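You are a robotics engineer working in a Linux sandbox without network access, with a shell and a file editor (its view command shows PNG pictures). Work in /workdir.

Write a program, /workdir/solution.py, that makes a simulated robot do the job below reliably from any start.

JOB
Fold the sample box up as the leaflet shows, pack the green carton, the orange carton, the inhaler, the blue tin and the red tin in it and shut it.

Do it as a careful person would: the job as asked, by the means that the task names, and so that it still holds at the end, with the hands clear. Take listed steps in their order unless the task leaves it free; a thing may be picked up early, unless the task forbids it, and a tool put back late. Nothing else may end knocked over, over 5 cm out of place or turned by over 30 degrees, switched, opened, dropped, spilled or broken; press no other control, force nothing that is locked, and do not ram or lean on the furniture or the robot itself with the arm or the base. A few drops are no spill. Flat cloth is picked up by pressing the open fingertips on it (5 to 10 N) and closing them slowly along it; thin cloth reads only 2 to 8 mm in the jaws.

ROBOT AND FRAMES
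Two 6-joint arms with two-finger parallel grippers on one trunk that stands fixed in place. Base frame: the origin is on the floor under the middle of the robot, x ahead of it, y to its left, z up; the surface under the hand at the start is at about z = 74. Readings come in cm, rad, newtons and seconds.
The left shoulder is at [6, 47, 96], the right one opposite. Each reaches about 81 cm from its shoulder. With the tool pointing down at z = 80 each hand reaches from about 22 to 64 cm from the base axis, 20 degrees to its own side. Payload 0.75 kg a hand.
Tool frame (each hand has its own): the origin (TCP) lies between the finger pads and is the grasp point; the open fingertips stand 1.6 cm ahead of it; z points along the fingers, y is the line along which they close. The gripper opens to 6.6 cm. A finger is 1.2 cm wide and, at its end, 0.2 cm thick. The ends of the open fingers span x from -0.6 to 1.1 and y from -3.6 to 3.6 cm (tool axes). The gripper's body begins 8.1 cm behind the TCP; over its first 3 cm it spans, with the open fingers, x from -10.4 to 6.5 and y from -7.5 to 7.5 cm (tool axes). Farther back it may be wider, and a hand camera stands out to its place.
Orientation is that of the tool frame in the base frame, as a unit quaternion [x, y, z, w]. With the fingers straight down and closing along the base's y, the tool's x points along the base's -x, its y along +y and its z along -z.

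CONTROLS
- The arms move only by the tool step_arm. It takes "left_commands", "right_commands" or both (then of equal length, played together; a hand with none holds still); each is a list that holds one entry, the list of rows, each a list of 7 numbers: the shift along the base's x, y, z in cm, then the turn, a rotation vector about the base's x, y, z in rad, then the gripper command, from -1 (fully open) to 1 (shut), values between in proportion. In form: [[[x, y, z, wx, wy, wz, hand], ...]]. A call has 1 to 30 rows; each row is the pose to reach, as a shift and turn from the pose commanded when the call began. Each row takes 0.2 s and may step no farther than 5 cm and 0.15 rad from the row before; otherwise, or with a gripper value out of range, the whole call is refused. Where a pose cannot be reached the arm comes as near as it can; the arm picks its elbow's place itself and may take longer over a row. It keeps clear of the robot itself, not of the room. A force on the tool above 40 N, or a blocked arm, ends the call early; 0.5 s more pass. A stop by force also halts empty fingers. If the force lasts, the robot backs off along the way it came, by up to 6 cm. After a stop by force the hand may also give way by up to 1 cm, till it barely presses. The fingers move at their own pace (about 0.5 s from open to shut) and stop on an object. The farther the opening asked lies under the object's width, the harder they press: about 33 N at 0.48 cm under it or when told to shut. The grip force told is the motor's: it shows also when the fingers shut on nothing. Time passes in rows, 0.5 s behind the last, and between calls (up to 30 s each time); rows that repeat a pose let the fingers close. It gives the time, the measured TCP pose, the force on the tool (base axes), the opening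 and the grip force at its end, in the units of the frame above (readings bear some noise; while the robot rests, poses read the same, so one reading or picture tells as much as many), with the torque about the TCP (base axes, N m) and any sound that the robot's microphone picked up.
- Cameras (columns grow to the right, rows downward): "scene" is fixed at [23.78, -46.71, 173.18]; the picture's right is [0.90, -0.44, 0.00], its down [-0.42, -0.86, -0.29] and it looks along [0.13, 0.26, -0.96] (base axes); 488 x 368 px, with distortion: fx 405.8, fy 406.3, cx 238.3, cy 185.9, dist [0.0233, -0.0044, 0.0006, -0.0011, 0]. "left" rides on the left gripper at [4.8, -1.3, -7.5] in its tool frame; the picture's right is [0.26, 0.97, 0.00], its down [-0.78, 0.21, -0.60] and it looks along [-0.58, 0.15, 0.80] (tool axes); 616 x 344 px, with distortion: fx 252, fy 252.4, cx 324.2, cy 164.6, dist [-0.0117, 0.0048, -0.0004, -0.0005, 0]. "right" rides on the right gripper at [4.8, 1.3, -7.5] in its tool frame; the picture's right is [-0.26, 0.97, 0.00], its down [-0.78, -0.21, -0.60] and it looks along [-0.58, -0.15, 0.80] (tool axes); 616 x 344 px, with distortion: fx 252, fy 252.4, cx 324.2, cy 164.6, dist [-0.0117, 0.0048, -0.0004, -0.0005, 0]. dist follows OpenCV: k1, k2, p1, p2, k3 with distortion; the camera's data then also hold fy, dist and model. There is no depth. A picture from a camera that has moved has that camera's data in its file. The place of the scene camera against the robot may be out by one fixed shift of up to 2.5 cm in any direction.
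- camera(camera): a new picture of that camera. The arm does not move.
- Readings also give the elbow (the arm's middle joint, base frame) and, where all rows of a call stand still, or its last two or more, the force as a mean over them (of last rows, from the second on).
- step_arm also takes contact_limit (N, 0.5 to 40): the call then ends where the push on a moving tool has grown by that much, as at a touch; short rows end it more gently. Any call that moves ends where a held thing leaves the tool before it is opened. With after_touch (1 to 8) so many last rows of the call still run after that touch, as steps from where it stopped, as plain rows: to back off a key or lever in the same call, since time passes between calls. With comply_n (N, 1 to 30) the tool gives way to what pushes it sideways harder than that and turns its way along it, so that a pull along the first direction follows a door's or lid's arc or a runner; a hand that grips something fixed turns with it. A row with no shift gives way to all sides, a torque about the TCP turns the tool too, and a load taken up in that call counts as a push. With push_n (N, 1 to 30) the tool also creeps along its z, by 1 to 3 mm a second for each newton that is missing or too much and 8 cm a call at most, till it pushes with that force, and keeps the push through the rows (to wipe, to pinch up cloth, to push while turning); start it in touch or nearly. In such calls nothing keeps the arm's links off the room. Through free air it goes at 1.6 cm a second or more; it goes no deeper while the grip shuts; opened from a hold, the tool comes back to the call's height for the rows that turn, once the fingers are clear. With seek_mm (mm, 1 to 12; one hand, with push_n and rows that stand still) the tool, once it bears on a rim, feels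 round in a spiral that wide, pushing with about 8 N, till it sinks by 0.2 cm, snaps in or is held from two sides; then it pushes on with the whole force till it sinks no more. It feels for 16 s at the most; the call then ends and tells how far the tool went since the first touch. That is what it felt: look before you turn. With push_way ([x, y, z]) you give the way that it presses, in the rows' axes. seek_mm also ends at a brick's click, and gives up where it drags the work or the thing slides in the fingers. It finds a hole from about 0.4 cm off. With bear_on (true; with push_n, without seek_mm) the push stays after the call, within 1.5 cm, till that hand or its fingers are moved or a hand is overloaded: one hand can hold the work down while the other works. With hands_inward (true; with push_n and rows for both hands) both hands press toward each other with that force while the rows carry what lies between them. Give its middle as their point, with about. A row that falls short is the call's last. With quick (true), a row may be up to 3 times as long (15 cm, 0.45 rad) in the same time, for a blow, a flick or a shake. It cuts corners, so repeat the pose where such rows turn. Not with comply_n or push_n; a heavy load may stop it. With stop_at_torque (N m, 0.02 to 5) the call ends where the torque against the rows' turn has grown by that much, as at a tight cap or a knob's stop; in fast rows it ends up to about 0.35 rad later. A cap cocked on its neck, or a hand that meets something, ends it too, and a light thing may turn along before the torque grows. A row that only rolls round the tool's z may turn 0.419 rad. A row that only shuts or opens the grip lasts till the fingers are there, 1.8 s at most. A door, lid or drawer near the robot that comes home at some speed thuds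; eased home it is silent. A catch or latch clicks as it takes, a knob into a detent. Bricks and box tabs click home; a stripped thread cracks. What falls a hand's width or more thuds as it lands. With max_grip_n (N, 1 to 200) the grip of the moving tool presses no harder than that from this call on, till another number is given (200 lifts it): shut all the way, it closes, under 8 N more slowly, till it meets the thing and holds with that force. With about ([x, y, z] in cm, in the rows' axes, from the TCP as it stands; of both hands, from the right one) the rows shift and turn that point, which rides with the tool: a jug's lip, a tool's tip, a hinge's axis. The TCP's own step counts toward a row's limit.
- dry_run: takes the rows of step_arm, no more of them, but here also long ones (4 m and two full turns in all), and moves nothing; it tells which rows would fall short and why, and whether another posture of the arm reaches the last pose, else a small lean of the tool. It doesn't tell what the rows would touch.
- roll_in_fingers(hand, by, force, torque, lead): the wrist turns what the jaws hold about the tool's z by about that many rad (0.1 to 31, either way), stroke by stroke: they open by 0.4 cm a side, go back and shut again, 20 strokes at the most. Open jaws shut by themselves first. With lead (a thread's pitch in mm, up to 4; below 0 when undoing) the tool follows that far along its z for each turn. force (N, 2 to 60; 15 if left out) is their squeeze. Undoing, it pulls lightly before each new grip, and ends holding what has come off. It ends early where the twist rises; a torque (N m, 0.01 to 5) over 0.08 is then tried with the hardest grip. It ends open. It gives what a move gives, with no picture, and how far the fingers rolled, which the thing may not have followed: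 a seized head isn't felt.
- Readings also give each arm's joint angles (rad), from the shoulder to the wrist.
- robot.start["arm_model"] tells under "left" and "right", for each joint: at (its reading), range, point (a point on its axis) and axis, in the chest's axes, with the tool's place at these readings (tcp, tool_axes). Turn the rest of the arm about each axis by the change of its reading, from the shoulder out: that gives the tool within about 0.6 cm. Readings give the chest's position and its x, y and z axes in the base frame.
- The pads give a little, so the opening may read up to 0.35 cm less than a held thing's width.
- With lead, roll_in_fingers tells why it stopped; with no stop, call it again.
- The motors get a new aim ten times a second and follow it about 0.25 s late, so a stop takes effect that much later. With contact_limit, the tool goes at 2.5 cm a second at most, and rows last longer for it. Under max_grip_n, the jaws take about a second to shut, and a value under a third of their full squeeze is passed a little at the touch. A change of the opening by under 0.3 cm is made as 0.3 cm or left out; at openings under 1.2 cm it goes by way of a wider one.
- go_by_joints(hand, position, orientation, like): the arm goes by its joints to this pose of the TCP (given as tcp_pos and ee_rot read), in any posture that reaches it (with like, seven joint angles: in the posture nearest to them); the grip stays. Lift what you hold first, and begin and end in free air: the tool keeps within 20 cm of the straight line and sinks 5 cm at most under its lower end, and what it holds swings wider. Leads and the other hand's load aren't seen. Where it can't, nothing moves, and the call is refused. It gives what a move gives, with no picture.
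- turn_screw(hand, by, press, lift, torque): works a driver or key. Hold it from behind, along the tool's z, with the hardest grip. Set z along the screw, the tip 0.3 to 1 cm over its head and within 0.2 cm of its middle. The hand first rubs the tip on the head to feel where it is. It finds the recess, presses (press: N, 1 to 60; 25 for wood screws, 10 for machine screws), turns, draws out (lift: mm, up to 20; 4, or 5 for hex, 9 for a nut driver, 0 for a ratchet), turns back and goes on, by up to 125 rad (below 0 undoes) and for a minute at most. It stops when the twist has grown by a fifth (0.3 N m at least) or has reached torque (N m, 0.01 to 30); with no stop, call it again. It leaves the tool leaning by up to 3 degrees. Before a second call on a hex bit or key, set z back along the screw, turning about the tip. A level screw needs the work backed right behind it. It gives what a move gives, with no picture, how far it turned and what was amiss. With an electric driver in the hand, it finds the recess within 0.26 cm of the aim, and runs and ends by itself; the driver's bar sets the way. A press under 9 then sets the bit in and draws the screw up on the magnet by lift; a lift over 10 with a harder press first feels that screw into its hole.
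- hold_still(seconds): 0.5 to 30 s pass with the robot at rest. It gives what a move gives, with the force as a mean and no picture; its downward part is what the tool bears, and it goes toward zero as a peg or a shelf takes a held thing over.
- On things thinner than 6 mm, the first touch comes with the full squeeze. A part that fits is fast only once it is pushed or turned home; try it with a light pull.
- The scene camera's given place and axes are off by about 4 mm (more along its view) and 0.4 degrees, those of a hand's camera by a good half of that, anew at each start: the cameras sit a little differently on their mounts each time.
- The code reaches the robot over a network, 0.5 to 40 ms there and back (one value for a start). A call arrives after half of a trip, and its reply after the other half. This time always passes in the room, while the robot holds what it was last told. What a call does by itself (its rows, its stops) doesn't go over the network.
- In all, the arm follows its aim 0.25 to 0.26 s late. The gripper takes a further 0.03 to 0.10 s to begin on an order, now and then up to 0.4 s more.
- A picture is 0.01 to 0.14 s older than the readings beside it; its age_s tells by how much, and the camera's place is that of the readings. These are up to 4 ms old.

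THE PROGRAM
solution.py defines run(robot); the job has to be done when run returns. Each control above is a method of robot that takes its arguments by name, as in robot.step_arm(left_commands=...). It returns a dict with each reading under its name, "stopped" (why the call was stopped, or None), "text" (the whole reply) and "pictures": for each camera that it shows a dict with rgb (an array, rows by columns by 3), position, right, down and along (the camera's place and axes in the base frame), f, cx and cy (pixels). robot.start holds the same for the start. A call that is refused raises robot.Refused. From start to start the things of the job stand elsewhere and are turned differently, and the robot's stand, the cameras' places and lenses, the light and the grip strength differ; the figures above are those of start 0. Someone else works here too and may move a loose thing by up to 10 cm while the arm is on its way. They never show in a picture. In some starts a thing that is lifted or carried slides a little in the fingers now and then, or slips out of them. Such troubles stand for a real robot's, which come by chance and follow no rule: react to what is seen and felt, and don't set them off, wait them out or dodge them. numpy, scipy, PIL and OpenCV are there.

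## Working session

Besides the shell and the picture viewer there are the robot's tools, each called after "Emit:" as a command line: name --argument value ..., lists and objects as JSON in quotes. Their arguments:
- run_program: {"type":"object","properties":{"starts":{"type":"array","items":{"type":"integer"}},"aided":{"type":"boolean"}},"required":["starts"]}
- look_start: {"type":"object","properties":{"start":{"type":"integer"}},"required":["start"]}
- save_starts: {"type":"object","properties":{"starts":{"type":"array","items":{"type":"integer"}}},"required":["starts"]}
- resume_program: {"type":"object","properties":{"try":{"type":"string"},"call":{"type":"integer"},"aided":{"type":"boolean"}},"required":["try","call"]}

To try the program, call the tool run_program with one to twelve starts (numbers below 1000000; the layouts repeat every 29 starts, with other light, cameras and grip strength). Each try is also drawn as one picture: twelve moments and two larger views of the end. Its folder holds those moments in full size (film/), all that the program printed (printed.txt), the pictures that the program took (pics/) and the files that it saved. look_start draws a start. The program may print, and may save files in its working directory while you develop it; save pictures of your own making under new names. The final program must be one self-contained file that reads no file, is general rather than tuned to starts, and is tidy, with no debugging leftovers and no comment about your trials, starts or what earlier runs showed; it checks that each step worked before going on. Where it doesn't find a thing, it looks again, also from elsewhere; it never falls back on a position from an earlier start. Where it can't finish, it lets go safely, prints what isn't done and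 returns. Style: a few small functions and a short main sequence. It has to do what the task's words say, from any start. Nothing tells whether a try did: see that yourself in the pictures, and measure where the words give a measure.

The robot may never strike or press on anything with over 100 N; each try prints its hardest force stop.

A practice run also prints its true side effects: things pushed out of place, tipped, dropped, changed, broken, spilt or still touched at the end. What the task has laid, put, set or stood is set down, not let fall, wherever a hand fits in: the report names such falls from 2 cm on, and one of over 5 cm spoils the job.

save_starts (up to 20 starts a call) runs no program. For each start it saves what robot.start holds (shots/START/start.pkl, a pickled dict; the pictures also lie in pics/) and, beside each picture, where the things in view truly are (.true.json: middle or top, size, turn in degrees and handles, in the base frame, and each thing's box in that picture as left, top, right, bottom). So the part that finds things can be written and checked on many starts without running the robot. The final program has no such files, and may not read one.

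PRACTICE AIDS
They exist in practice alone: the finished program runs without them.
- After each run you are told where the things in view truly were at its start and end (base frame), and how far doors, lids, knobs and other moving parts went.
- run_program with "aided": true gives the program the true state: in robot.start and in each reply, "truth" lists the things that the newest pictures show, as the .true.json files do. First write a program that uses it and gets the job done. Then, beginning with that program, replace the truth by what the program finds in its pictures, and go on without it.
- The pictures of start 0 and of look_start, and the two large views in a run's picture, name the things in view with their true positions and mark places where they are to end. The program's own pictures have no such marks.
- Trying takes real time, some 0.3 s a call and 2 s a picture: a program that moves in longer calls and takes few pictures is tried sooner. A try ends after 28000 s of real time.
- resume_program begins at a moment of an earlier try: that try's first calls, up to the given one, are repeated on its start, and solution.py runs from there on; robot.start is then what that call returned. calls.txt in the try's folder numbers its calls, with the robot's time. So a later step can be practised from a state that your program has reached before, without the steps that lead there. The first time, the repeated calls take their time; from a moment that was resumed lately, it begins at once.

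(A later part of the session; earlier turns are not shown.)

Emit:
run_program --starts '[89,108,137,88,96,94,99,86,109,78,81,85]' --aided true

```text
start 89: the program ran to its end; ended at 1489 s after 1022 calls; force stops 2, the hardest at 47 N; side effects: none; picture: runs/091_start89/film.png
truly, at the start (base frame, cm): sample box middle [36.0, -31.3, 74.1], turned 177.0 degrees; green carton middle [44.7, -4.5, 75.8], turned -159.0 degrees; sample box inside top [36.0, -31.5, 74.3], turned 177.0 degrees; orange carton middle [42.4, 1.7, 75.8], turned -159.0 degrees; inhaler middle [39.6, 7.9, 75.8], turned -159.0 degrees; blue tin middle [41.1, 15.7, 75.8], turned -159.0 degrees; red tin middle [34.1, 13.1, 75.8], turned -159.0 degrees; sample box left side middle [47.6, -31.9, 74.1], turned to 0.0 degrees (shut 90.0, open 0.0); sample box left front ear middle [48.1, -22.1, 74.1], turned to -0.0 degrees (shut 90.0, open 0.0); sample box front wall middle [36.5, -21.7, 74.1], turned to -0.0 degrees (shut 90.0, open 0.0); sample box left back ear middle [47.2, -41.4, 74.1], turned to 0.0 degrees (shut 90.0, open 0.0); sample box wall top middle [36.6, -18.9, 74.1], turned to -0.0 degrees (shut 90.0, open 0.0); sample box back wall middle [35.6, -40.9, 74.1], turned to -0.0 degrees (shut 90.0, open 0.0); sample box inner wall middle [36.8, -16.2, 74.1], turned to 0.0 degrees (shut 90.0, open 0.0); sample board middle [40.9, 5.6, 74.4], turned -159.0 degrees; sample box right side middle [24.4, -30.8, 74.1], turned to 0.0 degrees (shut 90.0, open 0.0)
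truly, at the end (base frame, cm): sample box middle [29.4, -20.6, 74.1], turned -154.0 degrees; green carton middle [33.3, -17.4, 75.2], turned 119.0 degrees; sample box inside top [29.4, -20.7, 74.3], turned -154.0 degrees; orange carton middle [28.9, -18.7, 75.2], turned 116.0 degrees; inhaler middle [23.2, -9.8, 74.9], turned 113.0 degrees; blue tin middle [41.1, 15.7, 75.8], turned -159.0 degrees; red tin middle [36.9, 14.4, 75.8], turned -160.0 degrees; sample box lid flap middle [36.2, -34.5, 90.6], turned to 73.2 degrees (shut 90.0, open 0.0); sample box wall top middle [26.3, -14.4, 79.1], turned to 90.1 degrees (shut 90.0, open 0.0); sample box right lid wing middle [27.2, -35.5, 84.4], turned to 96.2 degrees (shut 90.0, open 0.0); sample box front wall middle [26.2, -14.1, 76.6], turned to 89.4 degrees (shut 90.0, open 0.0); sample box inner wall middle [26.5, -14.8, 76.6], turned to 89.0 degrees (shut 90.0, open 0.0); sample box lid middle [35.5, -33.1, 83.3], turned to 22.4 degrees (shut 90.0, open 0.0); sample box left side middle [37.6, -16.5, 76.6], turned to 89.7 degrees (shut 90.0, open 0.0); sample box left lid wing middle [42.6, -27.9, 84.4], turned to 90.4 degrees (shut 90.0, open 0.0); sample box right side middle [21.2, -24.6, 76.6], turned to 91.0 degrees (shut 90.0, open 0.0)
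truly, parts that move: sample box left side turns from 90 (shut) to 0 (open) degrees: 0 at the start, 0 to 145 on the way, 89.7 at the end; sample box left front ear turns from 90 (shut) to 0 (open) degrees: -0 at the start, -23.9 to 119.8 on the way, 89.6 at the end; sample box front wall turns from 90 (shut) to 0 (open) degrees: -0 at the start, -3.9 to 93.3 on the way, 89.4 at the end; sample box left back ear turns from 90 (shut) to 0 (open) degrees: 0 at the start, -23.9 to 151 on the way, 85.8 at the end; sample box wall top turns from 90 (shut) to 0 (open) degrees: -0 at the start, -0.1 to 144 on the way, 90.1 at the end; sample box back wall turns from 90 (shut) to 0 (open) degrees: -0 at the start, -1.3 to 90.4 on the way, 40.5 at the end; sample box inner wall turns from 90 (shut) to 0 (open) degrees: 0 at the start, -1.1 to 105.4 on the way, 89 at the end; sample box right side turns from 90 (shut) to 0 (open) degrees: 0 at the start, 0 to 139.8 on the way, 91 at the end

start 108: the program ran to its end; ended at 1271 s after 867 calls; force stops 3, the hardest at 42 N; side effects: none; picture: runs/091_start108/film.png
truly, at the start (base frame, cm): sample box middle [36.7, -21.5, 74.1], turned 178.0 degrees; green carton middle [64.5, 11.3, 75.8], turned -127.0 degrees; sample box inside top [36.7, -21.7, 74.3], turned 178.0 degrees; orange carton middle [59.2, 15.2, 75.8], turned -127.0 degrees; inhaler middle [53.5, 18.9, 75.8], turned -127.0 degrees; blue tin middle [50.5, 26.3, 75.8], turned -127.0 degrees; red tin middle [46.1, 20.4, 75.8], turned -127.0 degrees; sample box inner wall middle [37.2, -6.3, 74.1], turned to -0.0 degrees (shut 90.0, open 0.0); sample box wall top middle [37.1, -9.1, 74.1], turned to -0.0 degrees (shut 90.0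, open 0.0); sample box front wall middle [37.0, -11.9, 74.1], turned to -0.0 degrees (shut 90.0, open 0.0); sample box right front ear middle [25.4, -11.4, 74.1], turned to -0.0 degrees (shut 90.0, open 0.0); sample board middle [55.8, 17.7, 74.4], turned -127.0 degrees; sample box left front ear middle [48.6, -12.1, 74.1], turned to -0.0 degrees (shut 90.0, open 0.0); sample box right side middle [25.1, -21.1, 74.1], turned to -0.0 degrees (shut 90.0, open 0.0); sample box left side middle [48.4, -21.8, 74.1], turned to 0.0 degrees (shut 90.0, open 0.0); sample box back wall middle [36.5, -31.1, 74.1], turned to -0.0 degrees (shut 90.0, open 0.0)
truly, at the end (base frame, cm): sample box middle [30.2, -10.4, 74.1], turned -172.0 degrees; sample box right lid wing middle [21.7, -11.9, 77.2], turned to 93.9 degrees (shut 90.0, open 0.0); sample box lid middle [30.3, -11.1, 79.1], turned to 92.5 degrees (shut 90.0, open 0.0); sample box right side middle [21.1, -11.6, 76.6], turned to 89.5 degrees (shut 90.0, open 0.0); sample box wall top middle [29.2, -3.6, 79.1], turned to 83.0 degrees (shut 90.0, open 0.0); sample box lid flap middle [29.4, -4.4, 77.0], turned to 87.1 degrees (shut 90.0, open 0.0); sample box inner wall middle [29.3, -4.0, 76.7], turned to 96.1 degrees (shut 90.0, open 0.0); sample box back wall middle [31.1, -17.6, 76.6], turned to 87.4 degrees (shut 90.0, open 0.0); sample box front wall middle [29.2, -3.3, 76.6], turned to 89.5 degrees (shut 90.0, open 0.0); sample box left side middle [39.2, -9.1, 76.6], turned to 89.5 degrees (shut 90.0, open 0.0); sample board middle [55.9, 17.7, 74.4], turned -127.0 degrees
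truly, parts that move: sample box inner wall turns from 90 (shut) to 0 (open) degrees: -0 at the start, -2.1 to 108.6 on the way, 96.1 at the end; sample box wall top turns from 90 (shut) to 0 (open) degrees: -0 at the start, -0.1 to 140.6 on the way, 83 at the end; sample box front wall turns from 90 (shut) to 0 (open) degrees: -0 at the start, -6.5 to 106.7 on the way, 89.5 at the end; sample box right front ear turns from 90 (shut) to 0 (open) degrees: -0 at the start, -8.5 to 149 on the way, 89.6 at the end; sample box left front ear turns from 90 (shut) to 0 (open) degrees: -0 at the start, -22 to 149.4 on the way, 89.6 at the end; sample box right side turns from 90 (shut) to 0 (open) degrees: -0 at the start, -0.1 to 137.6 on the way, 89.5 at the end; sample box left side turns from 90 (shut) to 0 (open) degrees: 0 at the start, 0 to 144.6 on the way, 89.5 at the end; sample box back wall turns from 90 (shut) to 0 (open) degrees: -0 at the start, -4.2 to 90.5 on the way, 87.4 at the end

start 137: the program ran to its end; ended at 1225 s after 815 calls; force stops 3, the hardest at 45 N; side effects: none; picture: runs/091_start137/film.png
truly, at the start (base frame, cm): sample box middle [36.7, -21.5, 74.1], turned 178.0 degrees; green carton middle [64.5, 11.3, 75.8], turned -127.0 degrees; sample box inside top [36.7, -21.7, 74.3], turned 178.0 degrees; orange carton middle [59.2, 15.2, 75.8], turned -127.0 degrees; inhaler middle [53.5, 18.9, 75.8], turned -127.0 degrees; blue tin middle [50.5, 26.3, 75.8], turned -127.0 degrees; red tin middle [46.1, 20.3, 75.8], turned -127.0 degrees; sample box front wall middle [37.0, -11.9, 74.1], turned to -0.0 degrees (shut 90.0, open 0.0); sample box wall top middle [37.1, -9.1, 74.1], turned to -0.0 degrees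 (shut 90.0, open 0.0); sample box inner wall middle [37.2, -6.3, 74.1], turned to -0.0 degrees (shut 90.0, open 0.0); sample box right front ear middle [25.4, -11.4, 74.1], turned to -0.0 degrees (shut 90.0, open 0.0); sample box right side middle [25.1, -21.1, 74.1], turned to -0.0 degrees (shut 90.0, open 0.0); sample box left front ear middle [48.6, -12.1, 74.1], turned to -0.0 degrees (shut 90.0, open 0.0); sample box left side middle [48.4, -21.8, 74.1], turned to 0.0 degrees (shut 90.0, open 0.0); sample box back wall middle [36.5, -31.1, 74.1], turned to -0.0 degrees (shut 90.0, open 0.0); sample box right back ear middle [24.9, -30.7, 74.1], turned to 0.0 degrees (shut 90.0, open 0.0)
truly, at the end (base frame, cm): sample box middle [30.3, -10.0, 74.1], turned -173.0 degrees; sample box inside top [30.3, -10.1, 74.3], turned -173.0 degrees; sample box right lid wing middle [21.8, -11.4, 77.0], turned to 91.7 degrees (shut 90.0, open 0.0); sample box lid middle [30.4, -10.7, 78.8], turned to 94.4 degrees (shut 90.0, open 0.0); sample box right side middle [21.2, -11.0, 76.6], turned to 89.6 degrees (shut 90.0, open 0.0); sample box wall top middle [29.5, -3.2, 79.1], turned to 84.0 degrees (shut 90.0, open 0.0); sample box lid flap middle [29.6, -4.0, 76.6], turned to 85.4 degrees (shut 90.0, open 0.0); sample box inner wall middle [29.6, -3.5, 76.7], turned to 95.1 degrees (shut 90.0, open 0.0); sample box back wall middle [31.1, -17.2, 76.6], turned to 87.5 degrees (shut 90.0, open 0.0); sample box front wall middle [29.5, -2.8, 76.6], turned to 89.4 degrees (shut 90.0, open 0.0); sample box left side middle [39.4, -8.9, 76.6], turned to 89.6 degrees (shut 90.0, open 0.0); sample board middle [56.0, 17.6, 74.4], turned -127.0 degrees
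truly, parts that move: sample box front wall turns from 90 (shut) to 0 (open) degrees: -0 at the start, -6.8 to 91.2 on the way, 89.4 at the end; sample box wall top turns from 90 (shut) to 0 (open) degrees: -0 at the start, -0.1 to 144.4 on the way, 84 at the end; sample box inner wall turns from 90 (shut) to 0 (open) degrees: -0 at the start, -1.1 to 108.3 on the way, 95.1 at the end; sample box right front ear turns from 90 (shut) to 0 (open) degrees: -0 at the start, -24.5 to 126.5 on the way, 89.6 at the end; sample box right side turns from 90 (shut) to 0 (open) degrees: -0 at the start, -0 to 146 on the way, 89.6 at the end; sample box left front ear turns from 90 (shut) to 0 (open) degrees: -0 at the start, -9.9 to 116 on the way, 89.6 at the end; sample box left side turns from 90 (shut) to 0 (open) degrees: 0 at the start, 0 to 139.9 on the way, 89.6 at the end; sample box back wall turns from 90 (shut) to 0 (open) degrees: -0 at the start, -3.6 to 90.5 on the way, 87.5 at the end

start 88: the program ran to its end; ended at 1333 s after 894 calls; force stops 2, the hardest at 43 N; side effects: none; picture: runs/091_start88/film.png
truly, at the start (base frame, cm): sample box middle [32.9, -17.9, 74.1], turned 158.0 degrees; green carton middle [50.1, 13.2, 75.8], turned -150.0 degrees; sample box inside top [32.8, -18.0, 74.3], turned 158.0 degrees; orange carton middle [46.8, 18.9, 75.8], turned -150.0 degrees; inhaler middle [43.1, 24.6, 75.8], turned -150.0 degrees; blue tin middle [43.3, 32.5, 75.8], turned -150.0 degrees; red tin middle [36.9, 28.9, 75.8], turned -150.0 degrees; sample board middle [44.7, 22.5, 74.4], turned -150.0 degrees; sample box right front ear middle [25.7, -4.5, 74.1], turned to -0.0 degrees (shut 90.0, open 0.0); sample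 box wall top middle [37.5, -6.3, 74.1], turned to -0.0 degrees (shut 90.0, open 0.0); sample box front wall middle [36.4, -8.9, 74.1], turned to -0.0 degrees (shut 90.0, open 0.0); sample box inner wall middle [38.5, -3.8, 74.1], turned to 0.0 degrees (shut 90.0, open 0.0); sample box right side middle [22.1, -13.6, 74.1], turned to 0.0 degrees (shut 90.0, open 0.0); sample box left front ear middle [47.3, -13.1, 74.1], turned to -0.0 degrees (shut 90.0, open 0.0); sample box right back ear middle [18.6, -22.5, 74.1], turned to 0.0 degrees (shut 90.0, open 0.0); sample box back wall middle [29.3, -26.8, 74.1], turned to -0.0 degrees (shut 90.0, open 0.0)
truly, at the end (base frame, cm): sample box middle [30.3, -9.2, 74.1], turned -170.0 degrees; sample box right lid wing middle [22.0, -11.0, 77.3], turned to 95.0 degrees (shut 90.0, open 0.0); sample box lid middle [30.4, -9.9, 79.1], turned to 92.2 degrees (shut 90.0, open 0.0); sample box right side middle [21.3, -10.7, 76.6], turned to 89.5 degrees (shut 90.0, open 0.0); sample box wall top middle [29.1, -2.4, 79.1], turned to 82.4 degrees (shut 90.0, open 0.0); sample box right back ear middle [25.1, -17.0, 76.6], turned to 89.4 degrees (shut 90.0, open 0.0); sample box lid flap middle [29.3, -3.2, 77.1], turned to 87.4 degrees (shut 90.0, open 0.0); sample box inner wall middle [29.2, -2.8, 76.7], turned to 96.7 degrees (shut 90.0, open 0.0); sample box back wall middle [31.5, -16.3, 76.6], turned to 87.4 degrees (shut 90.0, open 0.0); sample box front wall middle [29.1, -2.1, 76.6], turned to 89.5 degrees (shut 90.0, open 0.0); sample box left side middle [39.3, -7.6, 76.6], turned to 89.5 degrees (shut 90.0, open 0.0); sample board middle [44.8, 22.5, 74.4], turned -150.0 degrees; sample box leaflet middle [60.0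, -23.3, 87.3], turned -92.0 degrees
truly, parts that move: sample box right front ear turns from 90 (shut) to 0 (open) degrees: -0 at the start, -5.7 to 141.9 on the way, 89.6 at the end; sample box wall top turns from 90 (shut) to 0 (open) degrees: -0 at the start, -0 to 146 on the way, 82.4 at the end; sample box front wall turns from 90 (shut) to 0 (open) degrees: -0 at the start, -6.2 to 100.7 on the way, 89.5 at the end; sample box inner wall turns from 90 (shut) to 0 (open) degrees: 0 at the start, -1.2 to 107.5 on the way, 96.7 at the end; sample box right side turns from 90 (shut) to 0 (open) degrees: 0 at the start, 0 to 136.8 on the way, 89.5 at the end; sample box left front ear turns from 90 (shut) to 0 (open) degrees: -0 at the start, -17.7 to 139.9 on the way, 89.6 at the end; sample box right back ear turns from 90 (shut) to 0 (open) degrees: 0 at the start, -5.6 to 154 on the way, 89.4 at the end; sample box back wall turns from 90 (shut) to 0 (open) degrees: -0 at the start, -3.7 to 90.5 on the way, 87.4 at the end

start 96: the program ran to its end; ended at 1190 s after 813 calls; force stops 1, the hardest at 43 N; side effects: none; picture: runs/091_start96/film.png
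truly, at the start (base frame, cm): sample box middle [29.8, -22.2, 74.1], turned 166.0 degrees; green carton middle [43.6, 4.2, 75.8], turned -169.0 degrees; sample box inside top [29.8, -22.3, 74.3], turned 166.0 degrees; orange carton middle [42.3, 10.7, 75.8], turned -169.0 degrees; inhaler middle [40.6, 17.3, 75.8], turned -169.0 degrees; blue tin middle [43.4, 24.8, 75.8], turned -169.0 degrees; red tin middle [36.1, 23.4, 75.8], turned -169.0 degrees; sample board middle [41.5, 14.8, 74.4], turned -169.0 degrees; sample box wall top middle [32.9, -10.1, 74.1], turned to -0.0 degrees (shut 90.0, open 0.0); sample box right front ear middle [21.0, -9.8, 74.1], turned to -0.0 degrees (shut 90.0, open 0.0); sample box inner wall middle [33.6, -7.5, 74.1], turned to -0.0 degrees (shut 90.0, open 0.0); sample box front wall middle [32.2, -12.8, 74.1], turned to -0.0 degrees (shut 90.0, open 0.0); sample box right side middle [18.6, -19.3, 74.1], turned to 0.0 degrees (shut 90.0, open 0.0); sample box left front ear middle [43.5, -15.6, 74.1], turned to -0.0 degrees (shut 90.0, open 0.0); sample box left side middle [41.1, -25.1, 74.1], turned to 0.0 degrees (shut 90.0, open 0.0); sample box right back ear middle [16.2, -28.5, 74.1], turned to 0.0 degrees (shut 90.0, open 0.0)
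truly, at the end (base frame, cm): sample box right lid wing middle [20.8, -10.9, 77.0], turned to 94.0 degrees (shut 90.0, open 0.0); sample box right side middle [20.2, -10.6, 76.6], turned to 89.3 degrees (shut 90.0, open 0.0); sample box lid middle [29.3, -12.0, 78.9], turned to 91.2 degrees (shut 90.0, open 0.0); sample box wall top middle [30.0, -4.7, 79.1], turned to 81.8 degrees (shut 90.0, open 0.0); sample box right back ear middle [22.2, -17.6, 76.6], turned to 89.8 degrees (shut 90.0, open 0.0); sample box lid flap middle [30.0, -5.4, 76.7], turned to 89.0 degrees (shut 90.0, open 0.0); sample box inner wall middle [30.0, -5.1, 76.7], turned to 97.3 degrees (shut 90.0, open 0.0); sample box front wall middle [30.1, -4.4, 76.6], turned to 89.5 degrees (shut 90.0, open 0.0); sample box back wall middle [28.6, -18.6, 76.6], turned to 90.2 degrees (shut 90.0, open 0.0); sample box left side middle [38.5, -12.4, 76.6], turned to 89.3 degrees (shut 90.0, open 0.0); sample board middle [41.6, 14.8, 74.4], turned -169.0 degrees
truly, parts that move: sample box wall top turns from 90 (shut) to 0 (open) degrees: -0 at the start, -0 to 141 on the way, 81.8 at the end; sample box right front ear turns from 90 (shut) to 0 (open) degrees: -0 at the start, -11.5 to 125.2 on the way, 89.6 at the end; sample box inner wall turns from 90 (shut) to 0 (open) degrees: -0 at the start, -1.1 to 108.6 on the way, 97.3 at the end; sample box front wall turns from 90 (shut) to 0 (open) degrees: -0 at the start, -5.3 to 90.5 on the way, 89.5 at the end; sample box right side turns from 90 (shut) to 0 (open) degrees: 0 at the start, 0 to 138.7 on the way, 89.3 at the end; sample box left front ear turns from 90 (shut) to 0 (open) degrees: -0 at the start, -33.3 to 115.2 on the way, 89.6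 at the end; sample box left side turns from 90 (shut) to 0 (open) degrees: 0 at the start, 0 to 147.8 on the way, 89.3 at the end; sample box right back ear turns from 90 (shut) to 0 (open) degrees: 0 at the start, -11.5 to 161.4 on the way, 89.8 at the end

start 94: the program ran to its end; ended at 1237 s after 830 calls; force stops 0; side effects: none; picture: runs/091_start94/film.png
truly, at the start (base frame, cm): sample box middle [27.1, -23.6, 74.1], turned 156.0 degrees; green carton middle [52.4, 7.9, 75.8], turned -123.0 degrees; sample box inside top [27.0, -23.8, 74.3], turned 156.0 degrees; orange carton middle [46.8, 11.4, 75.8], turned -123.0 degrees; inhaler middle [40.8, 14.7, 75.8], turned -123.0 degrees; blue tin middle [37.3, 21.9, 75.8], turned -123.0 degrees; red tin middle [33.4, 15.6, 75.8], turned -123.0 degrees; sample board middle [43.3, 13.7, 74.4], turned -123.0 degrees; sample box wall top middle [32.2, -12.3, 74.1], turned to -0.0 degrees (shut 90.0, open 0.0); sample box front wall middle [31.0, -14.8, 74.1], turned to -0.0 degrees (shut 90.0, open 0.0); sample box inner wall middle [33.3, -9.8, 74.1], turned to 0.0 degrees (shut 90.0, open 0.0); sample box left front ear middle [41.7, -19.5, 74.1], turned to -0.0 degrees (shut 90.0, open 0.0); sample box right front ear middle [20.5, -10.0, 74.1], turned to -0.0 degrees (shut 90.0, open 0.0); sample box left side middle [37.7, -28.4, 74.1], turned to 0.0 degrees (shut 90.0, open 0.0); sample box right side middle [16.5, -18.9, 74.1], turned to 0.0 degrees (shut 90.0, open 0.0); sample box back wall middle [23.2, -32.4, 74.1], turned to -0.0 degrees (shut 90.0, open 0.0)
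truly, at the end (base frame, cm): sample box middle [30.4, -10.2, 74.1], turned -169.0 degrees; sample box right lid wing middle [22.0, -12.2, 77.4], turned to 93.6 degrees (shut 90.0, open 0.0); sample box lid middle [30.5, -11.0, 79.3], turned to 90.9 degrees (shut 90.0, open 0.0); sample box right side middle [21.3, -12.0, 76.6], turned to 89.2 degrees (shut 90.0, open 0.0); sample box wall top middle [29.1, -3.5, 79.1], turned to 84.1 degrees (shut 90.0, open 0.0); sample box right back ear middle [25.3, -18.2, 76.6], turned to 89.4 degrees (shut 90.0, open 0.0); sample box lid flap middle [29.2, -4.3, 77.4], turned to 88.4 degrees (shut 90.0, open 0.0); sample box inner wall middle [29.1, -3.9, 76.7], turned to 95.0 degrees (shut 90.0, open 0.0); sample box back wall middle [31.7, -17.4, 76.6], turned to 87.3 degrees (shut 90.0, open 0.0); sample box front wall middle [29.0, -3.2, 76.6], turned to 89.4 degrees (shut 90.0, open 0.0); sample box left side middle [39.4, -8.5, 76.6], turned to 89.2 degrees (shut 90.0, open 0.0); sample board middle [43.3, 13.7, 74.4], turned -123.0 degrees; sample box leaflet middle [62.4, -27.1, 87.3], turned -99.0 degrees
truly, parts that move: sample box wall top turns from 90 (shut) to 0 (open) degrees: -0 at the start, -0.1 to 147.1 on the way, 84.1 at the end; sample box front wall turns from 90 (shut) to 0 (open) degrees: -0 at the start, -5.4 to 96 on the way, 89.4 at the end; sample box inner wall turns from 90 (shut) to 0 (open) degrees: 0 at the start, -4.2 to 107.1 on the way, 95 at the end; sample box left front ear turns from 90 (shut) to 0 (open) degrees: -0 at the start, -19.3 to 122.3 on the way, 89.6 at the end; sample box right front ear turns from 90 (shut) to 0 (open) degrees: -0 at the start, -8.4 to 128.4 on the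 way, 89.6 at the end; sample box left side turns from 90 (shut) to 0 (open) degrees: 0 at the start, 0 to 143.2 on the way, 89.2 at the end; sample box right side turns from 90 (shut) to 0 (open) degrees: 0 at the start, 0 to 138.1 on the way, 89.2 at the end; sample box back wall turns from 90 (shut) to 0 (open) degrees: -0 at the start, -1.4 to 90.5 on the way, 87.3 at the end

start 99: the program ran to its end; ended at 1282 s after 881 calls; force stops 2, the hardest at 42 N; side effects: none; picture: runs/091_start99/film.png
truly, at the start (base frame, cm): sample box middle [33.2, -6.6, 74.1], turned 166.0 degrees; green carton middle [46.0, 37.3, 75.8], turned -13.0 degrees; sample box inside top [33.2, -6.8, 74.3], turned 166.0 degrees; orange carton middle [44.5, 30.9, 75.8], turned -13.0 degrees; inhaler middle [43.5, 24.2, 75.8], turned -13.0 degrees; blue tin middle [37.9, 18.5, 75.8], turned -13.0 degrees; red tin middle [45.1, 16.8, 75.8], turned -13.0 degrees; sample box right side middle [22.0, -3.7, 74.1], turned to 0.0 degrees (shut 90.0, open 0.0); sample box right front ear middle [24.5, 5.7, 74.1], turned to -0.0 degrees (shut 90.0, open 0.0); sample box front wall middle [35.7, 2.7, 74.1], turned to -0.0 degrees (shut 90.0, open 0.0); sample board middle [43.6, 26.8, 74.4], turned -13.0 degrees; sample box wall top middle [36.4, 5.4, 74.1], turned to -0.0 degrees (shut 90.0, open 0.0); sample box inner wall middle [37.0, 8.1, 74.1], turned to 0.0 degrees (shut 90.0, open 0.0); sample box right back ear middle [19.6, -13.0, 74.1], turned to 0.0 degrees (shut 90.0, open 0.0); sample box back wall middle [30.8, -15.9, 74.1], turned to -0.0 degrees (shut 90.0, open 0.0); sample box left side middle [44.5, -9.5, 74.1], turned to 0.0 degrees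 (shut 90.0, open 0.0)
truly, at the end (base frame, cm): sample box right lid wing middle [21.0, -11.5, 77.1], turned to 94.2 degrees (shut 90.0, open 0.0); sample box lid middle [29.5, -10.5, 78.9], turned to 91.6 degrees (shut 90.0, open 0.0); sample box right side middle [20.3, -11.3, 76.6], turned to 89.3 degrees (shut 90.0, open 0.0); sample box wall top middle [28.4, -3.2, 79.1], turned to 83.7 degrees (shut 90.0, open 0.0); sample box right back ear middle [24.1, -17.7, 76.6], turned to 89.6 degrees (shut 90.0, open 0.0); sample box lid flap middle [28.5, -3.9, 76.8], turned to 88.6 degrees (shut 90.0, open 0.0); sample box inner wall middle [28.4, -3.5, 76.7], turned to 95.4 degrees (shut 90.0, open 0.0); sample box front wall middle [28.3, -2.8, 76.6], turned to 89.5 degrees (shut 90.0, open 0.0); sample box back wall middle [30.5, -17.0, 76.6], turned to 89.6 degrees (shut 90.0, open 0.0); sample box left side middle [38.5, -8.5, 76.6], turned to 89.6 degrees (shut 90.0, open 0.0); sample board middle [43.6, 26.8, 74.4], turned -13.0 degrees; sample box leaflet middle [61.2, -21.8, 87.3], turned -97.0 degrees
truly, parts that move: sample box right side turns from 90 (shut) to 0 (open) degrees: 0 at the start, 0 to 135.7 on the way, 89.3 at the end; sample box right front ear turns from 90 (shut) to 0 (open) degrees: -0 at the start, -2.6 to 148.3 on the way, 89.6 at the end; sample box front wall turns from 90 (shut) to 0 (open) degrees: -0 at the start, -7.1 to 107.4 on the way, 89.5 at the end; sample box wall top turns from 90 (shut) to 0 (open) degrees: -0 at the start, -0 to 146.9 on the way, 83.7 at the end; sample box inner wall turns from 90 (shut) to 0 (open) degrees: 0 at the start, -1.5 to 108 on the way, 95.4 at the end; sample box right back ear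 turns from 90 (shut) to 0 (open) degrees: 0 at the start, -2.6 to 158.4 on the way, 89.6 at the end; sample box back wall turns from 90 (shut) to 0 (open) degrees: -0 at the start, -1.1 to 90.5 on the way, 89.6 at the end; sample box left side turns from 90 (shut) to 0 (open) degrees: 0 at the start, 0 to 135.6 on the way, 89.6 at the end

start 86: the program ran to its end; ended at 1057 s after 726 calls; force stops 2, the hardest at 41 N; side effects: none; picture: runs/091_start86/film.png
truly, at the start (base frame, cm): sample box middle [29.8, -12.0, 74.1], turned -155.0 degrees; green carton middle [36.1, 17.7, 75.8], turned 138.0 degrees; sample box inside top [29.9, -12.2, 74.3], turned -155.0 degrees; orange carton middle [40.5, 22.7, 75.8], turned 138.0 degrees; inhaler middle [44.7, 28.0, 75.8], turned 138.0 degrees; blue tin middle [52.3, 30.3, 75.8], turned 138.0 degrees; red tin middle [46.8, 35.3, 75.8], turned 138.0 degrees; sample box front wall middle [25.8, -3.3, 74.1], turned to -0.0 degrees (shut 90.0, open 0.0); sample box wall top middle [24.6, -0.7, 74.1], turned to -0.0 degrees (shut 90.0, open 0.0); sample box inner wall middle [23.5, 1.7, 74.1], turned to 0.0 degrees (shut 90.0, open 0.0); sample box left front ear middle [36.3, 1.7, 74.1], turned to -0.0 degrees (shut 90.0, open 0.0); sample box left side middle [40.4, -7.2, 74.1], turned to 0.0 degrees (shut 90.0, open 0.0); sample box right side middle [19.2, -16.9, 74.1], turned to 0.0 degrees (shut 90.0, open 0.0); sample box back wall middle [33.8, -20.8, 74.1], turned to -0.0 degrees (shut 90.0, open 0.0); sample box left back ear middle [44.3, -15.9, 74.1], turned to 0.0 degrees (shut 90.0, open 0.0); sample board middle [43.3, 25.8, 74.4], turned 138.0 degrees
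truly, at the end (base frame, cm): sample box middle [33.0, -16.3, 74.2], turned -178.0 degrees; green carton middle [36.1, 17.7, 75.8], turned 138.0 degrees; sample box inside top [33.0, -16.5, 74.3], turned -178.0 degrees; orange carton middle [40.5, 22.7, 75.8], turned 138.0 degrees; inhaler middle [44.7, 28.0, 75.8], turned 138.0 degrees; blue tin middle [52.3, 30.3, 75.8], turned 138.0 degrees; red tin middle [46.8, 35.3, 75.8], turned 138.0 degrees; sample box lid flap middle [33.8, -43.7, 74.2], turned to 0.3 degrees (shut 90.0, open 0.0); sample box wall top middle [32.8, -9.5, 79.1], turned to 82.3 degrees (shut 90.0, open 0.0); sample box lid middle [33.6, -35.1, 74.2], turned to -0.0 degrees (shut 90.0, open 0.0); sample box front wall middle [32.8, -9.2, 76.6], turned to 89.5 degrees (shut 90.0, open 0.0); sample box inner wall middle [32.8, -9.9, 76.7], turned to 96.8 degrees (shut 90.0, open 0.0); sample box left lid wing middle [44.1, -35.0, 74.2], turned to 0.7 degrees (shut 90.0, open 0.0); sample box right lid wing middle [23.0, -35.7, 74.2], turned to 1.0 degrees (shut 90.0, open 0.0); sample box back wall middle [33.3, -26.0, 74.2], turned to 0.0 degrees (shut 90.0, open 0.0); sample box left back ear middle [39.9, -24.1, 76.7], turned to 65.7 degrees (shut 90.0, open 0.0)
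truly, parts that move: sample box front wall turns from 90 (shut) to 0 (open) degrees: -0 at the start, -4.7 to 98.9 on the way, 89.5 at the end; sample box wall top turns from 90 (shut) to 0 (open) degrees: -0 at the start, -0.1 to 143.9 on the way, 82.3 at the end; sample box inner wall turns from 90 (shut) to 0 (open) degrees: 0 at the start, -1.3 to 108.6 on the way, 96.8 at the end; sample box left front ear turns from 90 (shut) to 0 (open) degrees: -0 at the start, -13.7 to 131.8 on the way, 89.6 at the end; sample box left side turns from 90 (shut) to 0 (open) degrees: 0 at the start, 0 to 141.6 on the way, 88.8 at the end; sample box right side turns from 90 (shut) to 0 (open) degrees: 0 at the start, 0 to 139.8 on the way, 88.8 at the end; sample box back wall turns from 90 (shut) to 0 (open) degrees: -0 at the start, -1.5 to 3.7 on the way, 0 at the end; sample box left back ear turns from 90 (shut) to 0 (open) degrees: 0 at the start, -13.8 to 121 on the way, 65.7 at the end

start 109: the program ran to its end; ended at 1172 s after 795 calls; force stops 1, the hardest at 40 N; side effects: none; picture: runs/091_start109/film.png
truly, at the start (base frame, cm): sample box middle [43.7, -17.2, 74.1], turned 178.0 degrees; green carton middle [51.3, 31.1, 75.8], turned -46.0 degrees; sample box inside top [43.7, -17.4, 74.3], turned 178.0 degrees; orange carton middle [46.5, 26.6, 75.8], turned -46.0 degrees; inhaler middle [41.9, 21.5, 75.8], turned -46.0 degrees; blue tin middle [34.1, 19.8, 75.8], turned -46.0 degrees; red tin middle [39.3, 14.5, 75.8], turned -46.0 degrees; sample board middle [43.5, 23.7, 74.4], turned -46.0 degrees; sample box right front ear middle [32.5, -7.0, 74.1], turned to -0.0 degrees (shut 90.0, open 0.0); sample box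 wall top middle [44.2, -4.8, 74.1], turned to -0.0 degrees (shut 90.0, open 0.0); sample box inner wall middle [44.3, -2.1, 74.1], turned to 0.0 degrees (shut 90.0, open 0.0); sample box front wall middle [44.0, -7.6, 74.1], turned to -0.0 degrees (shut 90.0, open 0.0); sample box right side middle [32.1, -16.8, 74.1], turned to 0.0 degrees (shut 90.0, open 0.0); sample box left front ear middle [55.6, -7.9, 74.1], turned to -0.0 degrees (shut 90.0, open 0.0); sample box right back ear middle [31.7, -26.3, 74.1], turned to 0.0 degrees (shut 90.0, open 0.0); sample box back wall middle [43.3, -26.8, 74.1], turned to -0.0 degrees (shut 90.0, open 0.0)
truly, at the end (base frame, cm): sample box middle [30.4, -6.6, 74.1], turned 174.0 degrees; sample box right lid wing middle [21.8, -6.0, 77.3], turned to 92.7 degrees (shut 90.0, open 0.0); sample box lid middle [30.3, -7.3, 79.1], turned to 92.0 degrees (shut 90.0, open 0.0); sample box right side middle [21.3, -5.6, 76.6], turned to 89.3 degrees (shut 90.0, open 0.0); sample box wall top middle [31.1, 0.3, 79.1], turned to 86.4 degrees (shut 90.0, open 0.0); sample box right back ear middle [23.3, -12.7, 76.6], turned to 89.4 degrees (shut 90.0, open 0.0); sample box lid flap middle [31.0, -0.6, 77.2], turned to 87.6 degrees (shut 90.0, open 0.0); sample box inner wall middle [31.1, -0.1, 76.7], turned to 92.7 degrees (shut 90.0, open 0.0); sample box back wall middle [29.6, -13.8, 76.6], turned to 87.4 degrees (shut 90.0, open 0.0); sample box front wall middle [31.1, 0.6, 76.6], turned to 89.4 degrees (shut 90.0, open 0.0); sample box left side middle [39.5, -7.5, 76.6], turned to 89.3 degrees (shut 90.0, open 0.0); sample board middle [43.5, 23.7, 74.4], turned -46.0 degrees
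truly, parts that move: sample box right front ear turns from 90 (shut) to 0 (open) degrees: -0 at the start, -12.1 to 136.9 on the way, 89.6 at the end; sample box wall top turns from 90 (shut) to 0 (open) degrees: -0 at the start, -0 to 144.9 on the way, 86.4 at the end; sample box inner wall turns from 90 (shut) to 0 (open) degrees: 0 at the start, -8.4 to 107.3 on the way, 92.7 at the end; sample box front wall turns from 90 (shut) to 0 (open) degrees: -0 at the start, -6.3 to 97.5 on the way, 89.4 at the end; sample box right side turns from 90 (shut) to 0 (open) degrees: 0 at the start, 0 to 140.4 on the way, 89.3 at the end; sample box left front ear turns from 90 (shut) to 0 (open) degrees: -0 at the start, -22 to 125 on the way, 89.6 at the end; sample box right back ear turns from 90 (shut) to 0 (open) degrees: 0 at the start, -12.1 to 159 on the way, 89.4 at the end; sample box back wall turns from 90 (shut) to 0 (open) degrees: -0 at the start, -1.9 to 90.6 on the way, 87.4 at the end

start 78: the program ran to its end; ended at 1234 s after 831 calls; force stops 3, the hardest at 43 N; side effects: none; picture: runs/091_start78/film.png
truly, at the start (base frame, cm): sample box middle [29.4, -17.5, 74.1], turned 153.0 degrees; green carton middle [34.6, 11.2, 75.8], turned 87.0 degrees; sample box inside top [29.3, -17.7, 74.3], turned 153.0 degrees; orange carton middle [41.2, 10.8, 75.8], turned 87.0 degrees; inhaler middle [48.0, 10.8, 75.8], turned 87.0 degrees; blue tin middle [54.6, 6.3, 75.8], turned 87.0 degrees; red tin middle [55.0, 13.7, 75.8], turned 87.0 degrees; sample box left side middle [39.8, -22.8, 74.1], turned to -0.0 degrees (shut 90.0, open 0.0); sample box left front ear middle [44.2, -14.1, 74.1], turned to -0.0 degrees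 (shut 90.0, open 0.0); sample box front wall middle [33.8, -8.9, 74.1], turned to -0.0 degrees (shut 90.0, open 0.0); sample box wall top middle [35.0, -6.4, 74.1], turned to -0.0 degrees (shut 90.0, open 0.0); sample box inner wall middle [36.3, -4.0, 74.1], turned to -0.0 degrees (shut 90.0, open 0.0); sample box left back ear middle [35.5, -31.3, 74.1], turned to 0.0 degrees (shut 90.0, open 0.0); sample box back wall middle [25.1, -26.1, 74.1], turned to -0.0 degrees (shut 90.0, open 0.0); sample board middle [45.4, 10.5, 74.4], turned 87.0 degrees; sample box right side middle [19.0, -12.3, 74.1], turned to -0.0 degrees (shut 90.0, open 0.0)
truly, at the end (base frame, cm): sample box middle [30.5, -11.0, 74.1], turned 175.0 degrees; sample box right lid wing middle [21.9, -10.6, 77.0], turned to 92.8 degrees (shut 90.0, open 0.0); sample box lid middle [30.5, -11.7, 78.9], turned to 93.4 degrees (shut 90.0, open 0.0); sample box right side middle [21.4, -10.2, 76.6], turned to 89.4 degrees (shut 90.0, open 0.0); sample box wall top middle [31.2, -4.2, 79.1], turned to 83.3 degrees (shut 90.0, open 0.0); sample box right back ear middle [23.5, -17.2, 76.6], turned to 89.4 degrees (shut 90.0, open 0.0); sample box lid flap middle [31.1, -5.0, 76.7], turned to 86.4 degrees (shut 90.0, open 0.0); sample box inner wall middle [31.1, -4.5, 76.7], turned to 95.8 degrees (shut 90.0, open 0.0); sample box back wall middle [29.9, -18.2, 76.6], turned to 87.8 degrees (shut 90.0, open 0.0); sample box front wall middle [31.2, -3.8, 76.6], turned to 89.5 degrees (shut 90.0, open 0.0); sample box left side middle [39.7, -11.8, 76.6], turned to 89.4 degrees (shut 90.0, open 0.0); sample board middle [45.4, 10.5, 74.4], turned 87.0 degrees
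truly, parts that move: sample box left side turns from 90 (shut) to 0 (open) degrees: -0 at the start, -0 to 137.4 on the way, 89.4 at the end; sample box left front ear turns from 90 (shut) to 0 (open) degrees: -0 at the start, -5.9 to 143 on the way, 89.6 at the end; sample box front wall turns from 90 (shut) to 0 (open) degrees: -0 at the start, -6 to 101.1 on the way, 89.5 at the end; sample box wall top turns from 90 (shut) to 0 (open) degrees: -0 at the start, -0.1 to 143.4 on the way, 83.3 at the end; sample box inner wall turns from 90 (shut) to 0 (open) degrees: -0 at the start, -0.5 to 107.2 on the way, 95.8 at the end; sample box left back ear turns from 90 (shut) to 0 (open) degrees: 0 at the start, -5.9 to 154.5 on the way, 89.4 at the end; sample box back wall turns from 90 (shut) to 0 (open) degrees: -0 at the start, -1.7 to 90.5 on the way, 87.8 at the end; sample box right side turns from 90 (shut) to 0 (open) degrees: -0 at the start, -0 to 139.4 on the way, 89.4 at the end

start 81: the program ran to its end; ended at 1258 s after 845 calls; force stops 2, the hardest at 40 N; side effects: none; picture: runs/091_start81/film.png
truly, at the start (base frame, cm): sample box middle [45.9, -25.8, 74.1], turned 169.0 degrees; green carton middle [55.4, 21.3, 75.8], turned -13.0 degrees; sample box inside top [45.9, -26.0, 74.3], turned 169.0 degrees; orange carton middle [53.9, 14.9, 75.8], turned -13.0 degrees; inhaler middle [52.8, 8.2, 75.8], turned -13.0 degrees; blue tin middle [47.3, 2.5, 75.8], turned -13.0 degrees; red tin middle [54.5, 0.8, 75.8], turned -13.0 degrees; sample box right front ear middle [36.5, -14.0, 74.1], turned to -0.0 degrees (shut 90.0, open 0.0); sample box right side middle [34.5, -23.5, 74.1], turned to 0.0 degrees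 (shut 90.0, open 0.0); sample box wall top middle [48.4, -13.7, 74.1], turned to -0.0 degrees (shut 90.0, open 0.0); sample box front wall middle [47.8, -16.4, 74.1], turned to -0.0 degrees (shut 90.0, open 0.0); sample box inner wall middle [48.9, -11.0, 74.1], turned to 0.0 degrees (shut 90.0, open 0.0); sample box right back ear middle [32.6, -32.9, 74.1], turned to 0.0 degrees (shut 90.0, open 0.0); sample box back wall middle [44.0, -35.3, 74.1], turned to -0.0 degrees (shut 90.0, open 0.0)
truly, at the end (base frame, cm): sample box right lid wing middle [21.5, -9.8, 77.0], turned to 95.6 degrees (shut 90.0, open 0.0); sample box right side middle [21.0, -9.2, 76.6], turned to 89.6 degrees (shut 90.0, open 0.0); sample box lid middle [30.0, -11.1, 78.8], turned to 94.4 degrees (shut 90.0, open 0.0); sample box right back ear middle [22.8, -16.4, 76.6], turned to 89.4 degrees (shut 90.0, open 0.0); sample box wall top middle [30.9, -3.6, 79.1], turned to 82.8 degrees (shut 90.0, open 0.0); sample box back wall middle [29.2, -17.6, 76.6], turned to 87.6 degrees (shut 90.0, open 0.0); sample box lid flap middle [30.8, -4.4, 76.6], turned to 85.3 degrees (shut 90.0, open 0.0); sample box inner wall middle [30.9, -3.9, 76.7], turned to 96.3 degrees (shut 90.0, open 0.0); sample box front wall middle [30.9, -3.2, 76.6], turned to 89.5 degrees (shut 90.0, open 0.0); sample box left side middle [39.2, -11.5, 76.6], turned to 89.6 degrees (shut 90.0, open 0.0); sample board middle [53.0, 10.7, 74.4], turned -13.0 degrees
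truly, parts that move: sample box right front ear turns from 90 (shut) to 0 (open) degrees: -0 at the start, -9 to 141 on the way, 89.6 at the end; sample box right side turns from 90 (shut) to 0 (open) degrees: 0 at the start, 0 to 138.9 on the way, 89.6 at the end; sample box wall top turns from 90 (shut) to 0 (open) degrees: -0 at the start, -0.1 to 144.8 on the way, 82.8 at the end; sample box front wall turns from 90 (shut) to 0 (open) degrees: -0 at the start, -0.9 to 98.9 on the way, 89.5 at the end; sample box inner wall turns from 90 (shut) to 0 (open) degrees: 0 at the start, -0.7 to 108 on the way, 96.3 at the end; sample box right back ear turns from 90 (shut) to 0 (open) degrees: 0 at the start, -8.9 to 157.3 on the way, 89.4 at the end; sample box back wall turns from 90 (shut) to 0 (open) degrees: -0 at the start, -4.3 to 90.5 on the way, 87.6 at the end; sample box right lid wing turns from 90 (shut) to 0 (open) degrees: 0 at the start, 0 to 169.4 on the way, 95.6 at the end

start 85: the program ran to its end; ended at 1355 s after 864 calls; force stops 1, the hardest at 42 N; side effects: none; picture: runs/091_start85/film.png
truly, at the start (base frame, cm): sample box middle [35.2, -19.9, 74.1], turned 170.0 degrees; green carton middle [35.3, 15.3, 75.8], turned 71.0 degrees; sample box inside top [35.2, -20.0, 74.3], turned 170.0 degrees; orange carton middle [41.5, 13.2, 75.8], turned 71.0 degrees; inhaler middle [48.1, 11.4, 75.8], turned 71.0 degrees; blue tin middle [53.2, 5.2, 75.8], turned 71.0 degrees; red tin middle [55.6, 12.2, 75.8], turned 71.0 degrees; sample box front wall middle [37.0, -10.4, 74.1], turned to -0.0 degrees (shut 90.0, open 0.0); sample box wall top middle [37.5, -7.7, 74.1], turned to -0.0 degrees (shut 90.0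, open 0.0); sample box inner wall middle [37.9, -5.0, 74.1], turned to 0.0 degrees (shut 90.0, open 0.0); sample board middle [45.5, 11.8, 74.4], turned 71.0 degrees; sample box right side middle [23.8, -17.8, 74.1], turned to 0.0 degrees (shut 90.0, open 0.0); sample box left front ear middle [48.4, -12.4, 74.1], turned to -0.0 degrees (shut 90.0, open 0.0); sample box left side middle [46.7, -21.9, 74.1], turned to 0.0 degrees (shut 90.0, open 0.0); sample box back wall middle [33.5, -29.3, 74.1], turned to -0.0 degrees (shut 90.0, open 0.0); sample box right back ear middle [22.1, -27.2, 74.1], turned to 0.0 degrees (shut 90.0, open 0.0)
truly, at the end (base frame, cm): sample box middle [28.8, -9.0, 74.2], turned 174.0 degrees; green carton middle [35.3, 15.3, 75.8], turned 71.0 degrees; sample box inside top [28.8, -9.1, 74.3], turned 174.0 degrees; orange carton middle [41.5, 13.2, 75.8], turned 71.0 degrees; inhaler middle [48.1, 11.4, 75.8], turned 71.0 degrees; blue tin middle [53.2, 5.2, 75.8], turned 71.0 degrees; red tin middle [55.6, 12.2, 75.8], turned 71.0 degrees; sample box lid flap middle [26.4, -30.9, 84.3], turned to 64.3 degrees (shut 90.0, open 0.0); sample box left lid wing middle [35.6, -26.2, 79.9], turned to 90.9 degrees (shut 90.0, open 0.0); sample box lid middle [26.9, -26.2, 78.3], turned to 38.1 degrees (shut 90.0, open 0.0); sample box right lid wing middle [18.4, -24.4, 79.9], turned to 91.1 degrees (shut 90.0, open 0.0); sample board middle [45.5, 11.8, 74.4], turned 71.0 degrees; sample box left back ear middle [34.4, -16.8, 76.6], turned to 82.5 degrees (shut 90.0, open 0.0); sample box back wall middle [27.8, -18.5, 74.2], turned to -0.0 degrees (shut 90.0, open 0.0); sample box wall top middle [29.5, -2.2, 79.1], turned to 83.5 degrees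 (shut 90.0, open 0.0); sample box right back ear middle [21.3, -16.1, 76.7], turned to 66.1 degrees (shut 90.0, open 0.0)
truly, parts that move: sample box front wall turns from 90 (shut) to 0 (open) degrees: -0 at the start, -5.7 to 100.8 on the way, 89.5 at the end; sample box wall top turns from 90 (shut) to 0 (open) degrees: -0 at the start, -0.1 to 137.1 on the way, 83.5 at the end; sample box inner wall turns from 90 (shut) to 0 (open) degrees: 0 at the start, -0.7 to 108.9 on the way, 95.6 at the end; sample box right side turns from 90 (shut) to 0 (open) degrees: 0 at the start, 0 to 137.7 on the way, 88.8 at the end; sample box left front ear turns from 90 (shut) to 0 (open) degrees: -0 at the start, -17.1 to 140 on the way, 89.6 at the end; sample box left side turns from 90 (shut) to 0 (open) degrees: 0 at the start, 0 to 143.3 on the way, 89 at the end; sample box back wall turns from 90 (shut) to 0 (open) degrees: -0 at the start, -5.4 to 10.9 on the way, -0 at the end; sample box right back ear turns from 90 (shut) to 0 (open) degrees: 0 at the start, -7.5 to 116.2 on the way, 66.1 at the end
```

```bash
cd /workdir; for s in 89 86 85; do echo == $s; tail -5 runs/091_start$s/printed.txt; done; python dev/lg.py 091_start86 700 1100 | cut -c1-220 | tail -70
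```

```text
== 89
== 86
== 85

##### 091_start86 squeeze_home !770.4[heard: click, click insist] !777.4[l force at 40 N park] front=90 top=82 inner=97(-13) FS=89 FFE=90 NS=89 NFE=90 NBE=62 t781;
== crease the lid 781 s+ inner=97(-13) flap=0(+18) t808; s+ inner=97(-13) flap=0(+24) t827; s+ inner=97(-13) flap=0(+26) t846; s+ inner=97(-13) flap=0(+25) t865; s+ inner=97(-13) flap=0(+26) t884; s+ inner=97(-13) flap=0
STOPPED the flap does not stand 1057 File "solution.py", line 25, in need
```

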